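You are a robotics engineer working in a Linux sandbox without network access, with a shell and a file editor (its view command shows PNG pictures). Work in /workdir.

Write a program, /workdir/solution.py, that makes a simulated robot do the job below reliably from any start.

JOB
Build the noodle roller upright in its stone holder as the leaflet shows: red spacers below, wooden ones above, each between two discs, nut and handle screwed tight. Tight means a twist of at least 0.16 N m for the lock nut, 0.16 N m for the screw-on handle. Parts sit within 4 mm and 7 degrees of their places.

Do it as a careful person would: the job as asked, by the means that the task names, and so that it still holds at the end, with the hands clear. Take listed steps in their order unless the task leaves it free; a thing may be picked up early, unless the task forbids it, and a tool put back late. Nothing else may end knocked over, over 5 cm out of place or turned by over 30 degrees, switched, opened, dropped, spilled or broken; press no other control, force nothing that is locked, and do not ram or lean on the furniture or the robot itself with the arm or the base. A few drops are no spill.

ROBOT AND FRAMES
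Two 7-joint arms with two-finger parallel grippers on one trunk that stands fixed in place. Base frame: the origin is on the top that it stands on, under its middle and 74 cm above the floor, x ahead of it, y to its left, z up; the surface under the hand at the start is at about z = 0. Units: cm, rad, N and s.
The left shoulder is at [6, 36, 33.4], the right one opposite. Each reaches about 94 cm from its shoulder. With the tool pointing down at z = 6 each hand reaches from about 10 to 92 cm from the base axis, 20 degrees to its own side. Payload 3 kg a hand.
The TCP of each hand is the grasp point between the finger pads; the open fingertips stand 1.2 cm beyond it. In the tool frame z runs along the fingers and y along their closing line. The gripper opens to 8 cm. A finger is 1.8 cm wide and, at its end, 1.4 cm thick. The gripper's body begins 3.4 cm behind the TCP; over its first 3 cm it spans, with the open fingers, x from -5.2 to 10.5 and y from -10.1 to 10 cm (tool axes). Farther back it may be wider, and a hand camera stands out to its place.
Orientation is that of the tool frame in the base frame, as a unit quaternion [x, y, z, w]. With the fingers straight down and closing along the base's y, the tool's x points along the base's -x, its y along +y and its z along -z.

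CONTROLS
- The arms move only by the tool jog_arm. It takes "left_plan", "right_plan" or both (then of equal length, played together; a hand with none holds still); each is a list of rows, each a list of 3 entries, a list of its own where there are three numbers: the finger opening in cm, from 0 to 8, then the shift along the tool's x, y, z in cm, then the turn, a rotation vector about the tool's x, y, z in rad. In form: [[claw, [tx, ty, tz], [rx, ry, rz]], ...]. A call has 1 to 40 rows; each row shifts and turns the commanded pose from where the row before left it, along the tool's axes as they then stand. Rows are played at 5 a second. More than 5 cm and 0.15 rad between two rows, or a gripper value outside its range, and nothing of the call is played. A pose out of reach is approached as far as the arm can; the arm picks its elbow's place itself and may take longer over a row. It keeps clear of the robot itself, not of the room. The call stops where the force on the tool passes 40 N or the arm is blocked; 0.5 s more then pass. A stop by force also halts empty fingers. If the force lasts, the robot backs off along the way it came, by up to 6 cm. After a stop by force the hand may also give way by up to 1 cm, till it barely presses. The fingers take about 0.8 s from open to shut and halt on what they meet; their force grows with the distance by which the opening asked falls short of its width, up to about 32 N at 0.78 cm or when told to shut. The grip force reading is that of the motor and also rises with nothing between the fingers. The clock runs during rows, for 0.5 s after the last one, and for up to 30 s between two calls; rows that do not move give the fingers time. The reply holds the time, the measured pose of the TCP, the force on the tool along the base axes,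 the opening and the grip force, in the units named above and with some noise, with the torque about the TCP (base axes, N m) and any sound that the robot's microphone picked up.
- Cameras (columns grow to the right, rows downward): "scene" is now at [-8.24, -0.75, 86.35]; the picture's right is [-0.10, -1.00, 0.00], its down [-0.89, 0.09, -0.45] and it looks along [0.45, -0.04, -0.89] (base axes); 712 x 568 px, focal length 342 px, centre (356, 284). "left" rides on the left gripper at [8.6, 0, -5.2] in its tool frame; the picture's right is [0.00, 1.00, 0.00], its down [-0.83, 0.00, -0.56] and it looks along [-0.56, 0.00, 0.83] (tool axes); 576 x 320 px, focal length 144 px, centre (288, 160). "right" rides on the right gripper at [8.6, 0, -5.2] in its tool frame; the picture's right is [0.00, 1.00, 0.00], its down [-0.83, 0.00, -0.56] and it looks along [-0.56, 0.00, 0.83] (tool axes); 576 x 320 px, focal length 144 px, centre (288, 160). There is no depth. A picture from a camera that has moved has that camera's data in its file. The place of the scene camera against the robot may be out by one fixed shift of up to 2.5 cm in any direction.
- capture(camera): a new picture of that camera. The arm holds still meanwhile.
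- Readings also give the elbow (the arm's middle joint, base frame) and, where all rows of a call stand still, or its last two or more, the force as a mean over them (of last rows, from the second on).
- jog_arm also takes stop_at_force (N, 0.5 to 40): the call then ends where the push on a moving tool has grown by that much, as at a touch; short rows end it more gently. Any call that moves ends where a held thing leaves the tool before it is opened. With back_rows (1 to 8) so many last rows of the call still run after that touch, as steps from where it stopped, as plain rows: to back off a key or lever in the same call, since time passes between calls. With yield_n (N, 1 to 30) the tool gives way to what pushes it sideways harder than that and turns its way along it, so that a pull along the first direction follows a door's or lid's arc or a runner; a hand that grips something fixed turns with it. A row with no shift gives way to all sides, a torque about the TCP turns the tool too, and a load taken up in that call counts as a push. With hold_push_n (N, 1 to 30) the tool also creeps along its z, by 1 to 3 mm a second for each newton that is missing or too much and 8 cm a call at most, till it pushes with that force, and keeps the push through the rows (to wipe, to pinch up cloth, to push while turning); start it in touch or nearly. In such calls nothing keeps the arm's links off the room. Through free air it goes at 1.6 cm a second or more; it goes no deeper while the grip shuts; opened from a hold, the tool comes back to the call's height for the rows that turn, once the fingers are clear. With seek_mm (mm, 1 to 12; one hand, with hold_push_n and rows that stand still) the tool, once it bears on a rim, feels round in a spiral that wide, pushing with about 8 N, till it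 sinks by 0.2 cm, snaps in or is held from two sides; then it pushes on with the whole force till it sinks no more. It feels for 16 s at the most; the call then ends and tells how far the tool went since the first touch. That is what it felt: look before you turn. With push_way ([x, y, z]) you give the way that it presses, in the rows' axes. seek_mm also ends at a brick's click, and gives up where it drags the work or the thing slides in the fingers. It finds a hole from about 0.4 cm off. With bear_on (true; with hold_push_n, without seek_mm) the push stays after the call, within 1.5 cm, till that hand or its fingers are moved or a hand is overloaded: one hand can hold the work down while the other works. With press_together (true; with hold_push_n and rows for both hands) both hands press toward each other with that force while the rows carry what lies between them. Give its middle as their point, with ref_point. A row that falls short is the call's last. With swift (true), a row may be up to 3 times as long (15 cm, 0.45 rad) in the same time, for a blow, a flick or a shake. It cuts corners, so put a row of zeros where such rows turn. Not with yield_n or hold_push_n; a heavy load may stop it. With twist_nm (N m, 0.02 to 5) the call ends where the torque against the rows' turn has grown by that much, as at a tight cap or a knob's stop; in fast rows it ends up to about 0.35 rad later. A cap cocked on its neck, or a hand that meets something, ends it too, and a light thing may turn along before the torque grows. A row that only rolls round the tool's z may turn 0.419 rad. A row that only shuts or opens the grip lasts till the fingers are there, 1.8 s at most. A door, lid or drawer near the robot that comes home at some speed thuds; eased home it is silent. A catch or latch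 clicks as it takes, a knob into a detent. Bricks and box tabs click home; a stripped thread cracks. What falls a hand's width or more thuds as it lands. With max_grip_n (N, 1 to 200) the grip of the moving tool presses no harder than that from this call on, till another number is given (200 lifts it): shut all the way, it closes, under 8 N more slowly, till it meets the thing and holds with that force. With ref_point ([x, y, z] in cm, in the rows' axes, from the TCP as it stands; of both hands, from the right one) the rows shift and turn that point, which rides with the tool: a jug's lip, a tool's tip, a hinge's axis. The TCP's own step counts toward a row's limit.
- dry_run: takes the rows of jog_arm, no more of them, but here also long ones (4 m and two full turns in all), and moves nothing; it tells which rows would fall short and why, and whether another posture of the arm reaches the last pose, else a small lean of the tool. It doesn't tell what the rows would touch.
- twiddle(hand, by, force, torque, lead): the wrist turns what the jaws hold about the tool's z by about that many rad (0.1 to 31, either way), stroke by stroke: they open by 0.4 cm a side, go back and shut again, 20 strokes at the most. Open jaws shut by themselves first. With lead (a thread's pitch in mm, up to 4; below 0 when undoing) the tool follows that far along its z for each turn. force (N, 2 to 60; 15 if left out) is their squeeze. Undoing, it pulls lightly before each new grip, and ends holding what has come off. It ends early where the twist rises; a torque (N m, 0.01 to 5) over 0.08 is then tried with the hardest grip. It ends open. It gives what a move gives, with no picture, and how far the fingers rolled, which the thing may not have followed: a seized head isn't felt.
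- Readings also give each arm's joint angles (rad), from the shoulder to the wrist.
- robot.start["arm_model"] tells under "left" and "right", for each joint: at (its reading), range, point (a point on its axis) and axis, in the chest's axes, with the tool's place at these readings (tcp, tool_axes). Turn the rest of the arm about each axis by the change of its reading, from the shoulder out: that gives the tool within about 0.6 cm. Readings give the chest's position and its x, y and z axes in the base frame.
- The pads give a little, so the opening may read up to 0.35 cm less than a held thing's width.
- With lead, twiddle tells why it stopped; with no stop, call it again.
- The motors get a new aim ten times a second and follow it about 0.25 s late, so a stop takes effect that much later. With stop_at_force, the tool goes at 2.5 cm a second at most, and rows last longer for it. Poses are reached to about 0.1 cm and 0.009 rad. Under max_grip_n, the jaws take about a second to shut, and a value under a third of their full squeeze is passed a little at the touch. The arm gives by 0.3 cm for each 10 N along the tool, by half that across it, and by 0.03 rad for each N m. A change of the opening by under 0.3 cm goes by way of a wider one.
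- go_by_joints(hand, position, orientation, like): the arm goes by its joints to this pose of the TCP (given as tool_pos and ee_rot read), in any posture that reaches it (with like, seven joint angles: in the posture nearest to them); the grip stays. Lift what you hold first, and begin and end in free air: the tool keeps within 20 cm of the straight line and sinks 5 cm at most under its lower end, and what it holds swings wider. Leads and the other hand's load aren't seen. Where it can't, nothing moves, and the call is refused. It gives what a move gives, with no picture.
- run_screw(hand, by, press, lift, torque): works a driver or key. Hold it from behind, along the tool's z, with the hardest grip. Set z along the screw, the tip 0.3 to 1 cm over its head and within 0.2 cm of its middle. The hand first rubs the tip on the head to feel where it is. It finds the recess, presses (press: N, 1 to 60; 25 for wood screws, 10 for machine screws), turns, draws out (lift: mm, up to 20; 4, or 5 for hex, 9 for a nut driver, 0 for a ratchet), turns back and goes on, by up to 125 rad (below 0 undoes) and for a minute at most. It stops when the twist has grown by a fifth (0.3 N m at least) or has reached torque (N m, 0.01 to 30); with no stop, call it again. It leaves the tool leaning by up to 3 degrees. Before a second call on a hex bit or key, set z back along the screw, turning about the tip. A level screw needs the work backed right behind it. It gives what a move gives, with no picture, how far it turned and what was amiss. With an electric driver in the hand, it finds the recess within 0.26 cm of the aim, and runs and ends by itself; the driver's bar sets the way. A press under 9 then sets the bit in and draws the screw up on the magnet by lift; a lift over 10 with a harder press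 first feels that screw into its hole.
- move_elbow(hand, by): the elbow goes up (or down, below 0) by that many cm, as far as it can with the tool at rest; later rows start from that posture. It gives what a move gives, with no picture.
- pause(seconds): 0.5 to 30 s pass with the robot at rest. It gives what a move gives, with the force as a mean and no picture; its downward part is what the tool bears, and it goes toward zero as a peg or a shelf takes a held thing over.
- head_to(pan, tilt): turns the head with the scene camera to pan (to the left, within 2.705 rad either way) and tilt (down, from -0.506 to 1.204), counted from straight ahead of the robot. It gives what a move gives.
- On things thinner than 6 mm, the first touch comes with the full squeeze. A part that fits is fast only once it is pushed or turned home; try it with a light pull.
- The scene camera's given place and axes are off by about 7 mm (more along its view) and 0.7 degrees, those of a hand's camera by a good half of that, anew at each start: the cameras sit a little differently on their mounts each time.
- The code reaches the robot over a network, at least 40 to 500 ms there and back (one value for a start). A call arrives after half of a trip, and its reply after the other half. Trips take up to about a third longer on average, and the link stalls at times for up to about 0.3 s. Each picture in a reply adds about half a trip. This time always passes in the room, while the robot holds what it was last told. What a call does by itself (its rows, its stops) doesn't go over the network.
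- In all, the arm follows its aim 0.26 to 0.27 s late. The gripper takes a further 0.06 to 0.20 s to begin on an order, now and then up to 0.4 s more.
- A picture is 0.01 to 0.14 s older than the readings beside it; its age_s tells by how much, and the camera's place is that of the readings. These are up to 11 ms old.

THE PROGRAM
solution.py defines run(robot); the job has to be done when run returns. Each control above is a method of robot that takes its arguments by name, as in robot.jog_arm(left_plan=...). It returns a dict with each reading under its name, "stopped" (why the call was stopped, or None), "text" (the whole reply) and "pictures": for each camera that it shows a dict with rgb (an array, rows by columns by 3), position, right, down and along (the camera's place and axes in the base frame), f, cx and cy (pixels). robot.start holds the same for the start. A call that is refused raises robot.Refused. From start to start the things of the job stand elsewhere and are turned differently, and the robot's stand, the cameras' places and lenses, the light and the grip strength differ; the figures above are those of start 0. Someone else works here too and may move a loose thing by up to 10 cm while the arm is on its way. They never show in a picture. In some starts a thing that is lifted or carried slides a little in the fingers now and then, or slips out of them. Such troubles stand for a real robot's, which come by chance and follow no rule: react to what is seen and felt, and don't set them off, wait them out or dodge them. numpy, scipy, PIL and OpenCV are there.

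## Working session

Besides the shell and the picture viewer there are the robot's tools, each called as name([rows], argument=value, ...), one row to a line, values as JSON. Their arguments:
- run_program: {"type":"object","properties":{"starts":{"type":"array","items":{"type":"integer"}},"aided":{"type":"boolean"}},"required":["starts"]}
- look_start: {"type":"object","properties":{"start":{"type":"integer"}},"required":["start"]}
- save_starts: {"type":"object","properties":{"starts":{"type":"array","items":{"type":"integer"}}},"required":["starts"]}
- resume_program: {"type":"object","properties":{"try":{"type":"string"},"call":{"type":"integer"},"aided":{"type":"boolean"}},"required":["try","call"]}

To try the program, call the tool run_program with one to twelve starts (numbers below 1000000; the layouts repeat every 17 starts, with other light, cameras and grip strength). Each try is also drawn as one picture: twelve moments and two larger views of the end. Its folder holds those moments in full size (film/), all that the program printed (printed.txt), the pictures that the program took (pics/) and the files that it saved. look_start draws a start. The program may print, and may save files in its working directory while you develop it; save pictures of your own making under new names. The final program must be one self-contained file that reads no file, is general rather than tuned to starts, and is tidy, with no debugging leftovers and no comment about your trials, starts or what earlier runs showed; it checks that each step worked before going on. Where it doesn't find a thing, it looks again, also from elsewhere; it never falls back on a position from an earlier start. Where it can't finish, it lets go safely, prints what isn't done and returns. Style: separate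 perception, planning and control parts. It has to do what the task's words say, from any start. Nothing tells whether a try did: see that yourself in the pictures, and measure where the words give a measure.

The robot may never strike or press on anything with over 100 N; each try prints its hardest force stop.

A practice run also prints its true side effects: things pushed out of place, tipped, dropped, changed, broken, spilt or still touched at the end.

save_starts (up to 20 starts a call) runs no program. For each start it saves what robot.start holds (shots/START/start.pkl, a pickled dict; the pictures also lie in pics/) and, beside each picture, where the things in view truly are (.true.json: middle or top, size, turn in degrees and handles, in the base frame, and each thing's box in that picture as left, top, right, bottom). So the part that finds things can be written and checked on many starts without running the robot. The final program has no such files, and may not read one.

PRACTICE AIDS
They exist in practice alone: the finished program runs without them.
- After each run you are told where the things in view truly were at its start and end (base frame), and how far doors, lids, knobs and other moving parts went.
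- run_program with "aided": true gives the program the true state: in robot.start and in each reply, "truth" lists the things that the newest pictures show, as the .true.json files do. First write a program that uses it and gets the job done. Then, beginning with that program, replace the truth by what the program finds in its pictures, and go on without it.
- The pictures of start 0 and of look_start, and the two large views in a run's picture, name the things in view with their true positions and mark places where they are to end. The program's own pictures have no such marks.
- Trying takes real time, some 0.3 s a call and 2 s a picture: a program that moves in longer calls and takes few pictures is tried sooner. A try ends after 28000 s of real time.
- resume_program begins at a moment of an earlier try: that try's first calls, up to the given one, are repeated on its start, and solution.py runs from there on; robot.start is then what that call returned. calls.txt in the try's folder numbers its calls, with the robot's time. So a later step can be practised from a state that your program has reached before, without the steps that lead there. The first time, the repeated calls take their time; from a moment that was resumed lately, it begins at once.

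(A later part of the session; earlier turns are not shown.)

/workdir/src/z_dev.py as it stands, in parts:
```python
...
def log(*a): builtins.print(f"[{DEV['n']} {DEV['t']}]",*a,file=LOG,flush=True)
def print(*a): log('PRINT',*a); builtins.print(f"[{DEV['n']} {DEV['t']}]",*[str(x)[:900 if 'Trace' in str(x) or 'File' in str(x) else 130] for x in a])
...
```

View /workdir/runs/018_start0/film.png

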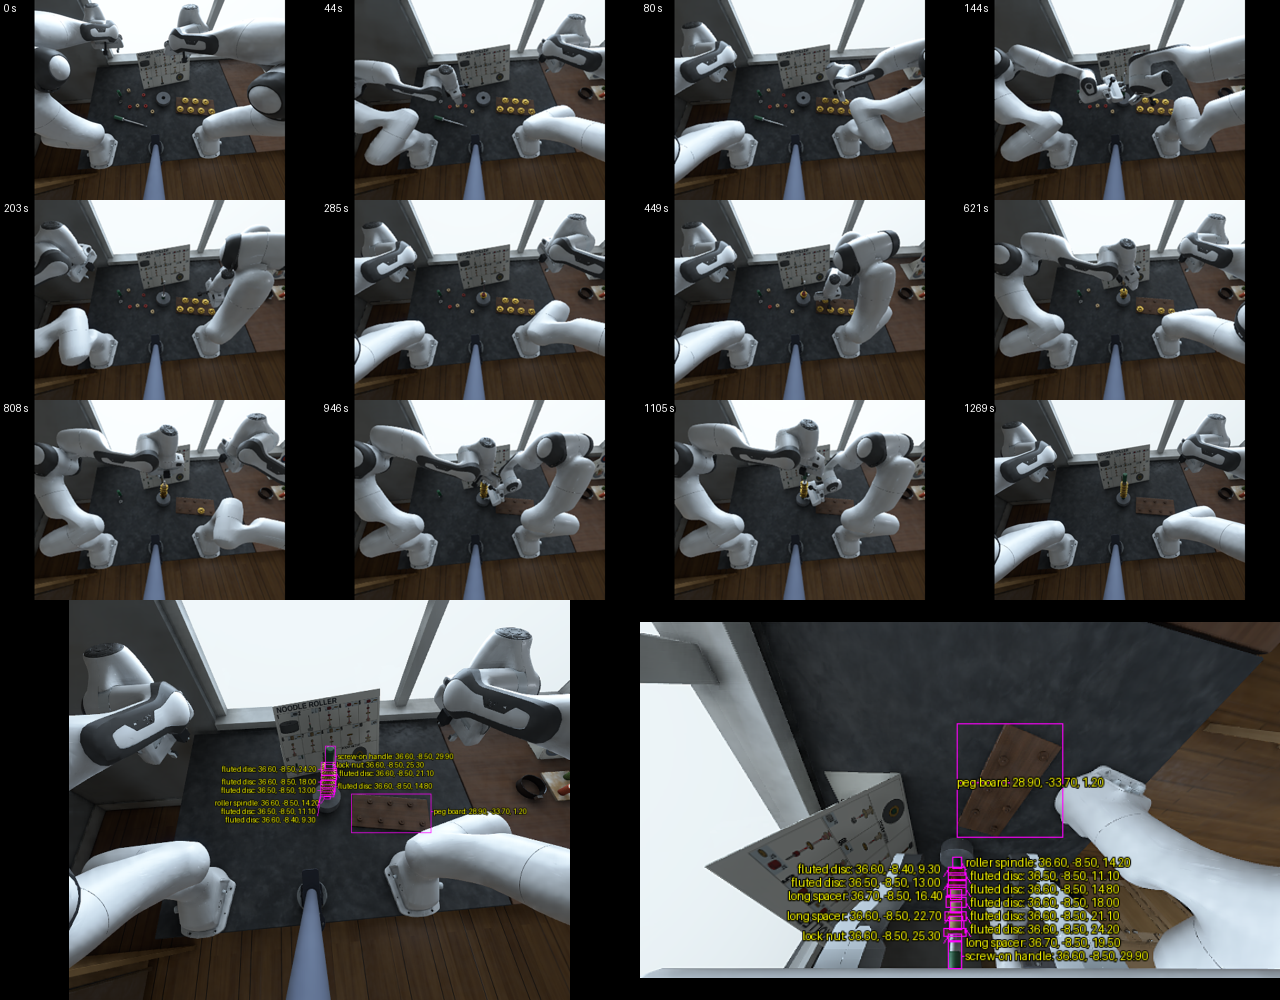

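```bash
cd /workdir; cat > tmp/cl.py <<'EOF'
import sys,re
run=sys.argv[1]; a=int(sys.argv[2]); b=int(sys.argv[3]); keep=sys.argv[4] if len(sys.argv)>4 else ''
for l in open(f'/workdir/runs/{run}/log.txt'):
    m=re.match(r'\[(\d+) ([\d.]+)\] (.*)',l)
    if not m or not a<=int(m[1])<=b: continue
    t=m[3]
    if t.startswith(('      ','LOOK')): continue
    t=re.sub(r"\{'stop_at_force': ([\d.]+)\}",r'sf',t); t=re.sub(r"\{'twist_nm': ([\d.]+)\}",r'tw',t)
    t=re.sub(r'\[["\']stopped in row (\d+) \(\w+ hand\): (the force on the tool changed|.{0,50}).*',lambda m:f'STOP{m[1]} '+('' if 'changed' in m[2] else m[2]),t)
    t=t.replace(', ',' ').replace('  ',' ')
    if 'T' not in keep: t=re.sub(r' T \[[^\]]*\]','',t)
    if 'q' not in keep: t=re.sub(r' q7 \S+','',t)
    print(m[1],t.strip()[:170])
EOF
python3 tmp/cl.py 018_start0 205 290 | head -60; grep -hioE "(thud|sound|heard|click|crack).{0,80}" runs/018_start0/log.txt | sort | uniq -c
```

```text
205 l go_  [42.02 35.99 33.0] F [-0.1 0.3 -0.9] w 4.8
205 TRAVEL left 0.2s of 9 cost 0.0 q [-0.05 -0.59 0.04 2.64 0.03 1.09 -1.95]
205 STEP part 5 of the stack (disc)
207 r jog 1 [41.97 -46.0 32.96] F [-0.8 -0.5 -0.6] w 6.77
208 REFUSED go_by_joints right [ 34.27 -26.34  9.7 ] it found no way there; nothing moved
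209 r go_  [41.76 -39.75 21.64] F [0.1 0.4 -0.3] w 6.77
210 REFUSED go_by_joints right [ 34.27 -26.34  9.7 ] it found no way there; nothing moved
211 r go_  [39.54 -33.6 15.56] F [-0.8 0.1 -0.5] w 6.77
212 REFUSED go_by_joints right [ 34.27 -26.34  9.7 ] it found no way there; nothing moved
213 REFUSED go_by_joints right [ 37.36 -30.09 12.59] it found no way there; nothing moved
214 REFUSED go_by_joints right [ 34.27 -26.34  9.7 ] it found no way there; nothing moved
215 REFUSED go_by_joints right [ 37.37 -29.94 12.51] it found no way there; nothing moved
216 REFUSED go_by_joints right [ 34.27 -26.34  9.7 ] it found no way there; nothing moved
217 REFUSED go_by_joints right [ 37.32 -30.24 12.67] it found no way there; nothing moved
218 r go_  [38.54 -32.03 14.14] F [-0.3 -0.2 -0.1] w 6.77
219 REFUSED go_by_joints right [ 37.32 -30.24 12.67] it found no way there; nothing moved
220 r go_  [37.96 -31.14 13.49] F [0.4 -0.5 -0.5] w 6.77
221 REFUSED go_by_joints right [ 37.32 -30.24 12.67] it found no way there; nothing moved
222 r go_  [55.66 -59.16 23.9] F [0.2 -0.3 -0.1] w 6.77
223 r go_  [47.33 -38.19 11.24] F [0.4 0.6 -1.4] w 6.77
224 REFUSED go_by_joints right [ 36.81 -19.9  17.39] it found no way there; nothing moved
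225 r go_  [42.11 -27.87 12.52] F [0.3 -0.8 -0.5] w 6.77
226 REFUSED go_by_joints right [ 36.81 -19.9  17.39] it found no way there; nothing moved
227 REFUSED go_by_joints right [ 34.27 -26.34  9.7 ] it found no way there; nothing moved
228 REFUSED go_by_joints right [ 37.02 -27.14 10.51] it found no way there; nothing moved
229 r go_  [39.31 -27.5 11.36] F [-0.1 0.1 0.2] w 6.77
230 REFUSED go_by_joints right [ 37.02 -27.14 10.51] it found no way there; nothing moved
231 r go_  [38.14 -27.33 10.9] F [-0.1 -0.3 0.1] w 6.77
232 REFUSED go_by_joints right [ 37.02 -27.14 10.51] it found no way there; nothing moved
233 r go_  [37.55 -27.26 10.66] F [0.2 0.2 0.0] w 6.77
234 REFUSED go_by_joints right [ 37.02 -27.14 10.51] it found no way there; nothing moved
235 REFUSED go_by_joints right [ 34.27 -26.34  9.7 ] it found no way there; nothing moved
236 REFUSED go_by_joints right [ 36.09 -26.73 10.33] it found no way there; nothing moved
237 REFUSED go_by_joints right [ 36.87 -26.99 10.53] it found no way there; nothing moved
238 REFUSED go_by_joints right [ 34.27 -26.34  9.7 ] it found no way there; nothing moved
239 REFUSED go_by_joints right [ 35.75 -26.8  10.08] it found no way there; nothing moved
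240 REFUSED go_by_joints right [ 36.61 -27.03 10.34] it found no way there; nothing moved
241 REFUSED go_by_joints right [ 37.07 -27.15 10.49] it found no way there; nothing moved
242 REFUSED go_by_joints right [ 37.31 -27.2  10.57] it found no way there; nothing moved
243 r go_  [32.54 -32.8 12.37] F [0.1 0.6 -0.5] w 6.77
244 REFUSED go_by_joints right [ 34.27 -26.34  9.7 ] it found no way there; nothing moved
245 r go_  [38.88 -40.89 16.98] F [-0.2 0.2 0.0] w 6.77
246 REFUSED go_by_joints right [ 34.27 -26.34  9.7 ] it found no way there; nothing moved
247 r go_  [40.43 -35.91 17.58] F [-0.4 -0.3 0.3] w 6.77
248 REFUSED go_by_joints right [ 34.27 -26.34  9.7 ] it found no way there; nothing moved
249 r go_  [38.94 -31.49 14.76] F [1.4 -0.4 -0.1] w 6.77
250 REFUSED go_by_joints right [ 34.27 -26.34  9.7 ] it found no way there; nothing moved
251 REFUSED go_by_joints right [ 37.19 -29.  12.64] it found no way there; nothing moved
252 REFUSED go_by_joints right [ 34.27 -26.34  9.7 ] it found no way there; nothing moved
253 r go_  [36.85 -28.78 12.19] F [0.1 -0.6 0.3] w 6.77
254 REFUSED go_by_joints right [ 34.27 -26.34  9.7 ] it found no way there; nothing moved
255 REFUSED go_by_joints right [ 35.7 -27.53 11.02] it found no way there; nothing moved
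256 REFUSED go_by_joints right [ 36.31 -28.14 11.63] it found no way there; nothing moved
257 REFUSED go_by_joints right [ 36.6 -28.46 11.93] it found no way there; nothing moved
258 REFUSED go_by_joints right [ 34.27 -26.34  9.7 ] it found no way there; nothing moved
259 REFUSED go_by_joints right [ 35.56 -27.45 10.89] it found no way there; nothing moved
260 REFUSED go_by_joints right [ 36.22 -28.08 11.54] it found no way there; nothing moved
261 r go_  [36.57 -28.45 11.89] F [-0.3 -0.9 0.4] w 6.77
262 r go_  [36.19 -28.11 11.55] F [0.0 0.0 0.7] w 6.77
263 REFUSED go_by_joints right [ 35.56 -27.45 10.89] it found no way there; nothing moved
      6 heard: thud']
```

```bash
cd /workdir; python3 tmp/cl.py 018_start7 487 494 | tail -9; python3 tmp/cl.py 018_start7 533 539| tail -7;  python3 tmp/cl.py 018_start7 620 632 | tail -14; echo; python3 tmp/cl.py 018_start7 935 962 | grep -v TRAVEL; grep -hE "HELD|NEAR|TIP" runs/018_start7/log.txt | tail -13 | cut -c1-170
```

```text
487 STEP part 11 of the stack (disc)
489 r jog 1 [41.99 -45.97 33.01] F [-0.3 0.2 0.7] w 6.79
490 r go_  [22.61 -47.68 9.72] F [1.6 0.2 0.5] w 6.79
490 TRAVEL right 0.2s of 360 cost 0.0 q [ 0.72 0.22 -1.57 2.86 -2.45 -0.35 -2.03]
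491 NEAR disc [ 22.63 -47.71  2.2 ] moved [ 0.03 -0.04 0. ] true[22.6 -47.6 2.2] tilt 0 err[ 0.03 -0.11 0. ]
492 r jog 2 [22.61 -47.68 9.71] F [0.5 -0.5 -0.4] w 6.79
493 r jog 17 sf [22.61 -47.68 7.77] F [0.3 0.7 -0.7] w 6.79 ['stops so far: 1' "stopped in row 6 (right hand): the arm was blocked (arm near the robot's body); the commanded 
493 PRINT Setback in part 11 of the stack (disc): the fingers met something beside the disc
494 l jog 3 [42.0 35.95 32.98] F [-0.2 -0.5 -0.3] w 4.75 ['stops so far: 1']
535 r go_  [22.53 -47.66 9.68] F [-0.1 0.1 0.5] w 6.79 ['stops so far: 1']
535 TRAVEL right 0.2s of 360 cost 0.0 q [ 0.73 0.22 -1.58 2.87 -2.45 -0.35 -2.03]
536 NEAR disc [ 22.65 -47.72  2.2 ] moved [ 0.05 -0.04 0. ] true[22.6 -47.6 2.2] tilt 0 err[ 0.05 -0.12 0. ]
537 r jog 2 [22.67 -47.74 9.7] F [1.0 -0.4 -0.4] w 6.79 ['stops so far: 1']
538 r jog 17 sf [22.64 -47.63 7.18] F [0.6 0.4 1.4] w 6.79 ['stops so far: 2' "stopped in row 8 (right hand): the arm was blocked (arm near the robot's body); the commanded p
538 PRINT Setback in part 11 of the stack (disc): the fingers met something beside the disc
539 l jog 3 [41.96 36.02 33.01] F [-0.3 -0.1 0.0] w 4.75 ['stops so far: 2']
620 r jog 1 [41.99 -45.97 32.99] F [0.3 0.5 -0.3] w 6.79 ['stops so far: 3']
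621 r go_  [22.59 -47.62 9.7] F [0.5 -0.5 0.7] w 6.79 ['stops so far: 3']
621 TRAVEL right 0.2s of 360 cost 0.0 q [ 0.69 0.19 -1.51 2.85 -2.54 -0.34 -1.92]
622 NEAR disc [ 22.63 -47.71  2.2 ] moved [ 0.02 -0.05 0. ] true[22.6 -47.6 2.2] tilt 0 err[ 0.03 -0.11 0. ]
623 r jog 2 [22.67 -47.74 9.68] F [0.8 0.2 0.3] w 6.79 ['stops so far: 3']
624 r jog 17 sf [22.67 -47.72 2.6] F [-0.2 0.3 -0.1] w 6.79 ['stops so far: 3']
625 r jog 2 [22.68 -47.71 2.6] F [0.8 1.0 -0.7] w 4.99 ['stops so far: 3']
626 r jog 5 [22.69 -47.83 9.6] F [0.7 0.2 -0.2] w 4.99 ['stops so far: 3']
627 REFUSED go_by_joints right [ 49.51 -27.2  29.18] it found no way there; nothing moved
628 REFUSED go_by_joints right [ 47.88 -38.63 18.55] it found no way there; nothing moved
629 r go_  [37.87 -44.28 12.06] F [-0.3 0.3 -1.2] w 4.99 ['stops so far: 3']
630 r go_  [47.88 -38.64 18.56] F [0.2 0.6 -0.5] w 4.99 ['stops so far: 3']
631 r go_  [49.56 -27.19 29.19] F [-0.9 -0.7 -1.3] w 4.99 ['stops so far: 3']
632 r go_  [44.6 -18.57 37.36] F [0.7 -0.6 -1.0] w 4.99 ['stops so far: 3']

935 TIP [ 36.65 -18.42 27.4 ] moved [-0.04 0.13 0. ] ([36.6 -18.5 14.2] 0 -118.0)
935 HELD handle [0.06 0.03 1.64] [-0. -0. -1.] -> [-0.16 0.01 0. ] true[36.6 -18.4 33.9] tilt 0 err[0.01 0.04 0.35]
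936 l jog 2 [36.68 -18.46 33.96] F [-0.3 -0.5 -0.4] w 2.53 ['stops so far: 5']
937 l jog 2 [36.64 -18.41 33.86] F [-0.8 -0.9 -0.6] w 2.53 ['stops so far: 5']
938 l jog 6 sf [36.64 -18.45 32.85] F [-0.6 0.1 -0.8] w 2.53 ['stops so far: 5' "stopped in row 5 (left hand): the force on the tool changed by as much as was asked; the comm
939 l jog 2 [36.78 -18.44 33.65] F [-0.3 0.4 0.4] w 2.53 ['stops so far: 5']
940 l jog 2 [36.64 -18.16 33.78] F [-1.0 -0.4 0.6] w 2.53 ['stops so far: 5']
941 l jog 2 [36.59 -18.09 33.87] F [0.7 0.7 -0.6] w 2.53 ['stops so far: 5']
942 l jog 2 [36.57 -18.18 33.86] F [0.0 -0.1 -0.3] w 2.53 ['stops so far: 5']
943 l jog 6 sf [36.54 -18.23 33.39] F [-0.6 0.6 0.7] w 2.53 ['stops so far: 5' "stopped in row 3 (left hand): the force on the tool changed by as much as was asked; the comma
944 l jog 2 [36.57 -18.19 34.14] F [-0.1 -1.1 -0.9] w 2.53 ['stops so far: 5']
945 l jog 2 [36.54 -18.58 33.9] F [0.5 -0.7 0.2] w 2.53 ['stops so far: 5']
946 l jog 2 [36.64 -18.62 33.85] F [0.3 -0.2 -0.9] w 2.53 ['stops so far: 5']
947 l jog 6 sf [36.65 -18.57 32.85] F [0.0 0.8 0.4] w 2.53 ['stops so far: 5' "stopped in row 5 (left hand): the force on the tool changed by as much as was asked; the comman
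948 l jog 2 [36.66 -18.54 33.69] F [-0.3 1.0 -1.5] w 2.53 ['stops so far: 5']
949 l jog 2 [36.88 -18.47 33.79] F [0.1 -1.1 -1.1] w 2.53 ['stops so far: 5']
950 l jog 2 [36.88 -18.47 33.8] F [-0.2 0.1 -0.6] w 2.53 ['stops so far: 5']
951 l jog 2 [36.83 -18.33 33.87] F [-0.9 -0.4 -1.4] w 2.53 ['stops so far: 5']
952 l jog 6 sf [36.83 -18.31 33.41] F [-0.3 0.4 0.7] w 2.53 ['stops so far: 5' "stopped in row 3 (left hand): the force on the tool changed by as much as was asked; the comma
953 l jog 2 [36.81 -18.28 34.19] F [-0.5 -0.2 -0.5] w 2.53 ['stops so far: 5']
954 l jog 2 [36.47 -18.41 33.88] F [-0.4 -0.2 -0.7] w 2.53 ['stops so far: 5']
955 l jog 2 [36.37 -18.36 33.73] F [-0.3 0.1 -0.7] w 2.52 ['stops so far: 5']
956 l jog 2 [36.46 -18.39 33.87] F [0.6 -0.3 -0.4] w 2.52 ['stops so far: 5']
957 l jog 6 sf [36.39 -18.39 33.38] F [-0.4 -0.7 1.2] w 2.52 ['stops so far: 5' "stopped in row 3 (left hand): the force on the tool changed by as much as was asked; the comm
958 l jog 2 [36.3 -18.36 34.19] F [-0.5 -0.4 -0.2] w 2.52 ['stops so far: 5']
959 l jog 2 [36.67 -17.87 33.9] F [0.3 0.4 -0.7] w 2.52 ['stops so far: 5']
960 l jog 2 [36.67 -17.88 33.91] F [0.6 0.8 -0.3] w 2.52 ['stops so far: 5']
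961 l jog 2 [36.65 -17.99 33.76] F [0.4 0.1 -0.9] w 2.52 ['stops so far: 5']
962 l jog 6 sf [36.58 -18.04 33.39] F [1.0 0.0 0.2] w 2.52 ['stops so far: 5' "stopped in row 3 (left hand): the force on the tool changed by as much as was asked; the comman
[928 1516.3] HELD handle [0.06 0.   2.04] [-0.  0. -1.] -> [-0.    0.03 -0.4 ] true[36.5, -18.5, 34.7] tilt 0 err[ 0.02 -0.02 -0.06]
[935 1523.7] TIP [ 36.65 -18.42  27.4 ] moved [-0.04  0.13  0.  ] ([36.6, -18.5, 14.2], 0, -118.0)
[935 1523.7] HELD handle [0.06 0.03 1.64] [-0. -0. -1.] -> [-0.16  0.01  0.  ] true[36.6, -18.4, 33.9] tilt 0 err[0.01 0.04 0.35]
[1034 1670.4] NEAR handle [42.61 15.85  4.  ]  moved [-0.18 -0.02  0.  ] true[42.7, 15.9, 4.0] tilt 0 err[-0.09 -0.05  0.  ]
[1050 1702.5] TIP [ 36.73 -18.6   27.4 ] moved [ 0.06 -0.12  0.  ] ([36.6, -18.5, 14.2], 0, -118.0)
[1050 1702.5] HELD handle [0.05 0.   1.97] [-0.  0. -1.] -> [-0.    0.13 -0.32] true[36.7, -18.5, 34.6] tilt 0 err[-0.1  -0.   -0.04]
[1057 1709.8] TIP [ 36.7  -18.41  27.4 ] moved [-0.01  0.13  0.  ] ([36.6, -18.5, 14.2], 0, -118.0)
[1057 1709.8] HELD handle [0.05 0.13 1.65] [-0.  0. -1.] -> [-0.07 -0.03  0.  ] true[36.4, -18.4, 34.0] tilt 0 err[ 0.15 -0.08  0.35]
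[1153 1854.3] NEAR handle [42.55 15.88  4.  ]  moved [-0.13 -0.03  0.  ] true[42.6, 15.9, 4.0] tilt 0 err[-0.05 -0.02  0.  ]
[1172 1889.5] TIP [ 36.8  -18.37  27.4 ] moved [0.1  0.11 0.  ] ([36.6, -18.5, 14.2], 0, -117.0)
[1172 1889.5] HELD handle [0.   0.   2.02] [-0.  0. -1.] -> [-0.    0.07 -0.14] true[36.7, -18.5, 34.6] tilt 0 err[ 0.04 -0.03  0.  ]
[1178 1895.8] TIP [ 36.77 -18.39  27.4 ] moved [0.02 0.03 0.  ] ([36.6, -18.5, 14.2], 0, -117.0)
[1178 1895.8] HELD handle [0.   0.   2.02] [-0.  0. -1.] -> [-0.28  0.08  0.  ] true[36.7, -18.5, 34.4] tilt 0 err[-0.03 -0.02 -0.02]
```

```bash
cd /workdir; python3 tmp/cl.py 018_start0 505 545 Tq | grep -v REFUSED | cut -c1-135; echo ...; python3 tmp/cl.py 018_start0 583 601 Tq | cut -c1-150
```

```text
505 NEAR lock nut [38.11 26.25 0.55] moved [0.09 0.03 0. ] true[38.0 26.3 0.6] tilt 0 err[ 0.11 -0.05 -0.05]
506 l jog 2 [38.19 26.3 8.37] F [0.1 -0.1 0.1] T [0.04 0.01 0.0] w 4.75 q7 -2.431
507 l jog 17 sf [38.09 26.27 1.25] F [-0.6 -0.1 0.5] T [0.04 -0.01 0.04] w 4.75 q7 -2.368
508 l jog 2 [38.08 26.28 1.33] F [-0.3 -0.6 0.3] T [-0.01 0.03 -0.01] w 4.77 q7 -2.37
509 l jog 2 [38.07 26.28 1.33] F [-0.1 0.3 0.2] T [0.0 -0.02 0.0] w 2.81 q7 -2.37
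510 l jog 5 [38.07 26.29 8.42] F [-0.1 -1.0 -0.4] T [0.0 -0.04 0.0] w 2.81 q7 -2.431
511 l go_  [26.83 23.85 8.67] F [-0.2 -0.5 0.6] T [0.02 0.0 0.0] w 2.81 q7 -2.353
513 l go_  [24.34 37.92 14.27] F [-0.3 0.0 -1.0] T [-0.04 -0.03 0.0] w 2.81 q7 -2.293
514 l go_  [21.8 42.21 21.78] F [0.0 0.3 -0.1] T [-0.02 -0.05 -0.03] w 2.81 q7 -2.224
515 l go_  [42.0 35.98 33.05] F [-0.1 0.3 -0.7] T [0.0 -0.05 -0.03] w 2.81 q7 -1.948
515 TRAVEL left 0.7s of 9 cost 0.0 q [-0.05 -0.58 0.05 2.64 0.03 1.09 -1.95]
516 r jog 1 [41.99 -46.02 32.96] F [-0.1 0.2 -0.1] T [0.03 0.01 0.01] w 5.03 q7 -1.639
517 r go_  [37.79 -15.22 7.35] F [-0.7 -0.2 0.6] T [0.03 0.01 0.0] w 5.03 q7 0.143
517 TRAVEL right 0.2s of 32 cost 0.8 q [-0.3  0.48 0.37 2.58 1.37 1.16 0.14]
518 r jog 10 sf [36.97 -11.24 7.36] F [-0.3 -0.3 0.2] T [0.01 0.01 -0.03] w 5.03 q7 0.126
519 r jog 2 [37.06 -11.36 7.37] F [0.2 0.1 0.3] T [0.01 0.04 -0.01] w 5.03 q7 0.127
520 r jog 6 sf [36.77 -9.39 7.42] F [0.9 0.7 -0.7] T [-0.02 0.03 0.04] w 5.03 q7 0.122
521 r jog 2 [36.73 -9.37 7.26] F [-0.5 -0.9 0.0] T [-0.02 0.0 0.0] w 5.03 q7 0.119
522 r jog 2 [36.71 -9.37 7.26] F [-0.6 0.3 0.7] T [0.02 0.03 0.01] w 2.54 q7 0.119
523 l go_  [46.48 6.23 38.89] F [0.0 -0.6 -0.8] T [-0.01 -0.03 0.02] w 2.81 q7 -1.545
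524 l go_  [36.47 -8.57 31.99] F [-0.6 0.2 -0.2] T [0.0 0.0 -0.03] w 2.81 q7 -1.03
524 TRAVEL left 0.3s of 24 cost 0.0 q [-0.45 0.9  1.74 2.05 -0.9  1.4 -1.03]
525 TIP [36.58 -8.46 27.4 ] moved [0.01 0.1 0. ] ([36.6 -8.5 14.2] 0 -88.0)
525 HELD lock nut [0.05 0.  0.78] [-0. 0. -1.] -> [ 0.  -0.03 0.06] true[36.4 -8.6 31.2] tilt 0 err[0.11 0.05 0.01]
526 l jog 2 [36.52 -8.58 29.48] F [-0.7 0.4 -0.7] T [-0.01 -0.01 0.0] w 2.81 q7 -1.019
527 l jog 2 [36.52 -8.57 29.48] F [0.4 0.7 -0.2] T [0.01 -0.03 0.05] w 2.81 q7 -1.019
528 l jog 2 [36.52 -8.46 29.55] F [0.7 -0.2 -0.8] T [0.0 0.01 -0.02] w 2.81 q7 -1.021
529 l jog 8 sf [36.52 -8.45 27.04] F [1.2 0.0 1.2] T [0.05 -0.01 -0.01] w 2.81 q7 -1.009 STOP8
530 l jog 3 [36.52 -8.45 27.03] F [-0.8 0.0 -0.1] T [-0.02 0.02 0.02] w 4.8 q7 -1.009
531 l jog 15 sf [36.53 -8.5 33.09] F [0.0 -0.9 0.9] T [-0.01 -0.01 0.0] w 4.8 q7 -1.047
532 l go_  [36.51 -8.42 34.08] F [0.2 0.6 0.6] T [0.03 0.03 0.02] w 4.8 q7 0.744
532 TRAVEL left 0.2s of 24 cost 0.0 q [-0.49 0.78 1.75 2.03 -0.79 1.37 0.74]
534 l jog 17 sf [36.6 -8.46 26.99] F [0.3 -0.2 0.2] T [-0.01 -0.02 0.0] w 4.8 q7 0.78
535 l jog 2 [36.57 -8.45 27.14] F [-0.1 0.5 0.1] T [0.01 0.02 0.01] w 4.8 q7 0.78
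536 l jog 2 [36.5 -8.44 27.16] F [0.9 -0.5 0.8] T [0.01 -0.01 0.01] w 2.77 q7 0.782
537 l jog 11 tw [36.52 -8.39 27.09] F [0.2 0.5 -0.6] T [0.0 -0.05 -0.04] w 2.76 q7 -2.187
538 l jog 2 [36.51 -8.39 27.09] F [0.6 -0.1 0.5] T [0.04 0.02 -0.02] w 3.98 q7 -2.187
539 l jog 8 [36.53 -8.37 27.09] F [0.0 0.1 0.1] T [0.04 0.0 0.01] w 3.98 q7 0.799
540 l jog 2 [36.51 -8.38 27.09] F [0.6 0.1 0.2] T [0.04 -0.04 -0.02] w 2.77 q7 0.791
541 l jog 11 tw [36.54 -8.4 27.01] F [-0.6 0.0 -0.5] T [-0.04 0.01 0.01] w 2.77 q7 -2.185
542 l jog 2 [36.51 -8.4 27.01] F [0.1 0.1 0.2] T [-0.03 0.0 0.0] w 3.96 q7 -2.185
543 l jog 8 [36.61 -8.39 26.93] F [0.7 -0.6 0.1] T [0.01 0.0 -0.03] w 3.96 q7 0.803
544 l jog 2 [36.57 -8.44 26.94] F [1.6 0.4 -0.3] T [0.01 -0.06 0.02] w 2.77 q7 0.794
545 l jog 11 tw [36.48 -8.36 26.86] F [0.0 1.2 1.4] T [0.0 0.01 -0.02] w 2.77 q7 -2.185
...
583 l jog 8 [36.5 -8.32 26.12] F [0.4 0.7 0.2] T [-0.02 -0.01 -0.01] w 3.97 q7 0.846
584 l jog 2 [36.59 -8.43 26.38] F [-0.4 0.1 0.3] T [-0.02 -0.02 -0.02] w 3.97 q7 0.834
585 l jog 2 [36.6 -8.43 26.38] F [-1.0 -0.9 0.3] T [0.03 0.01 -0.01] w 2.77 q7 0.834
586 l jog 11 tw [36.59 -8.48 26.31] F [-0.2 0.8 0.0] T [-0.02 0.0 -0.05] w 2.77 q7 -1.951 STOP11 the torque grew by the amount asked; the commanded
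587 l jog 7 [36.61 -8.48 26.31] F [0.1 0.4 -0.6] T [-0.02 -0.01 0.12] w 2.77 q7 -1.995
588 l jog 7 [36.62 -8.5 26.31] F [-0.6 -0.7 2.2] T [0.0 -0.01 0.14] w 2.77 q7 -2.042
589 l jog 7 [36.54 -8.49 26.31] F [-0.3 -0.2 0.1] T [0.05 -0.06 0.21] w 2.77 q7 -2.091
590 l jog 7 [36.56 -8.49 26.3] F [1.4 -0.1 0.3] T [0.02 -0.02 0.21] w 2.77 q7 -2.143
591 l jog 7 [36.58 -8.49 26.3] F [0.1 -0.4 0.2] T [-0.04 0.0 0.25] w 2.77 q7 -2.19
592 l jog 7 [36.59 -8.48 26.3] F [0.6 0.4 0.7] T [-0.02 0.01 0.3] w 2.77 q7 -2.234
593 l jog 7 [36.6 -8.53 26.3] F [-0.5 0.7 0.2] T [0.01 -0.03 0.26] w 2.77 q7 -2.283
594 l jog 7 [36.55 -8.5 26.3] F [0.3 -0.3 0.7] T [0.05 -0.02 0.28] w 2.77 q7 -2.332
595 l jog 7 [36.57 -8.49 26.3] F [0.0 -0.5 0.7] T [0.01 0.0 0.42] w 2.78 q7 -2.381
596 l jog 2 [36.57 -8.49 26.3] F [-0.1 0.0 0.0] T [0.04 -0.02 0.0] w 3.99 q7 -2.389
597 l jog 4 [36.66 -8.45 33.51] F [0.6 0.2 -0.9] T [0.0 -0.02 0.01] w 3.99 q7 -2.412
599 l go_  [30.3 -4.44 34.1] F [0.1 -0.5 -0.4] T [0.0 0.01 0.0] w 3.99 q7 -2.375
600 l go_  [29.67 1.45 34.7] F [0.2 0.5 0.3] T [0.01 0.01 0.03] w 3.99 q7 -2.29
601 l go_  [41.99 36.03 33.03] F [-0.6 -0.2 0.9] T [-0.03 0.03 0.04] w 3.99 q7 -1.944
601 TRAVEL left 0.3s of 9 cost 0.0 q [-0.05 -0.59 0.04 2.64 0.03 1.09 -1.94]
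601 STEP screwing the handle tight
```

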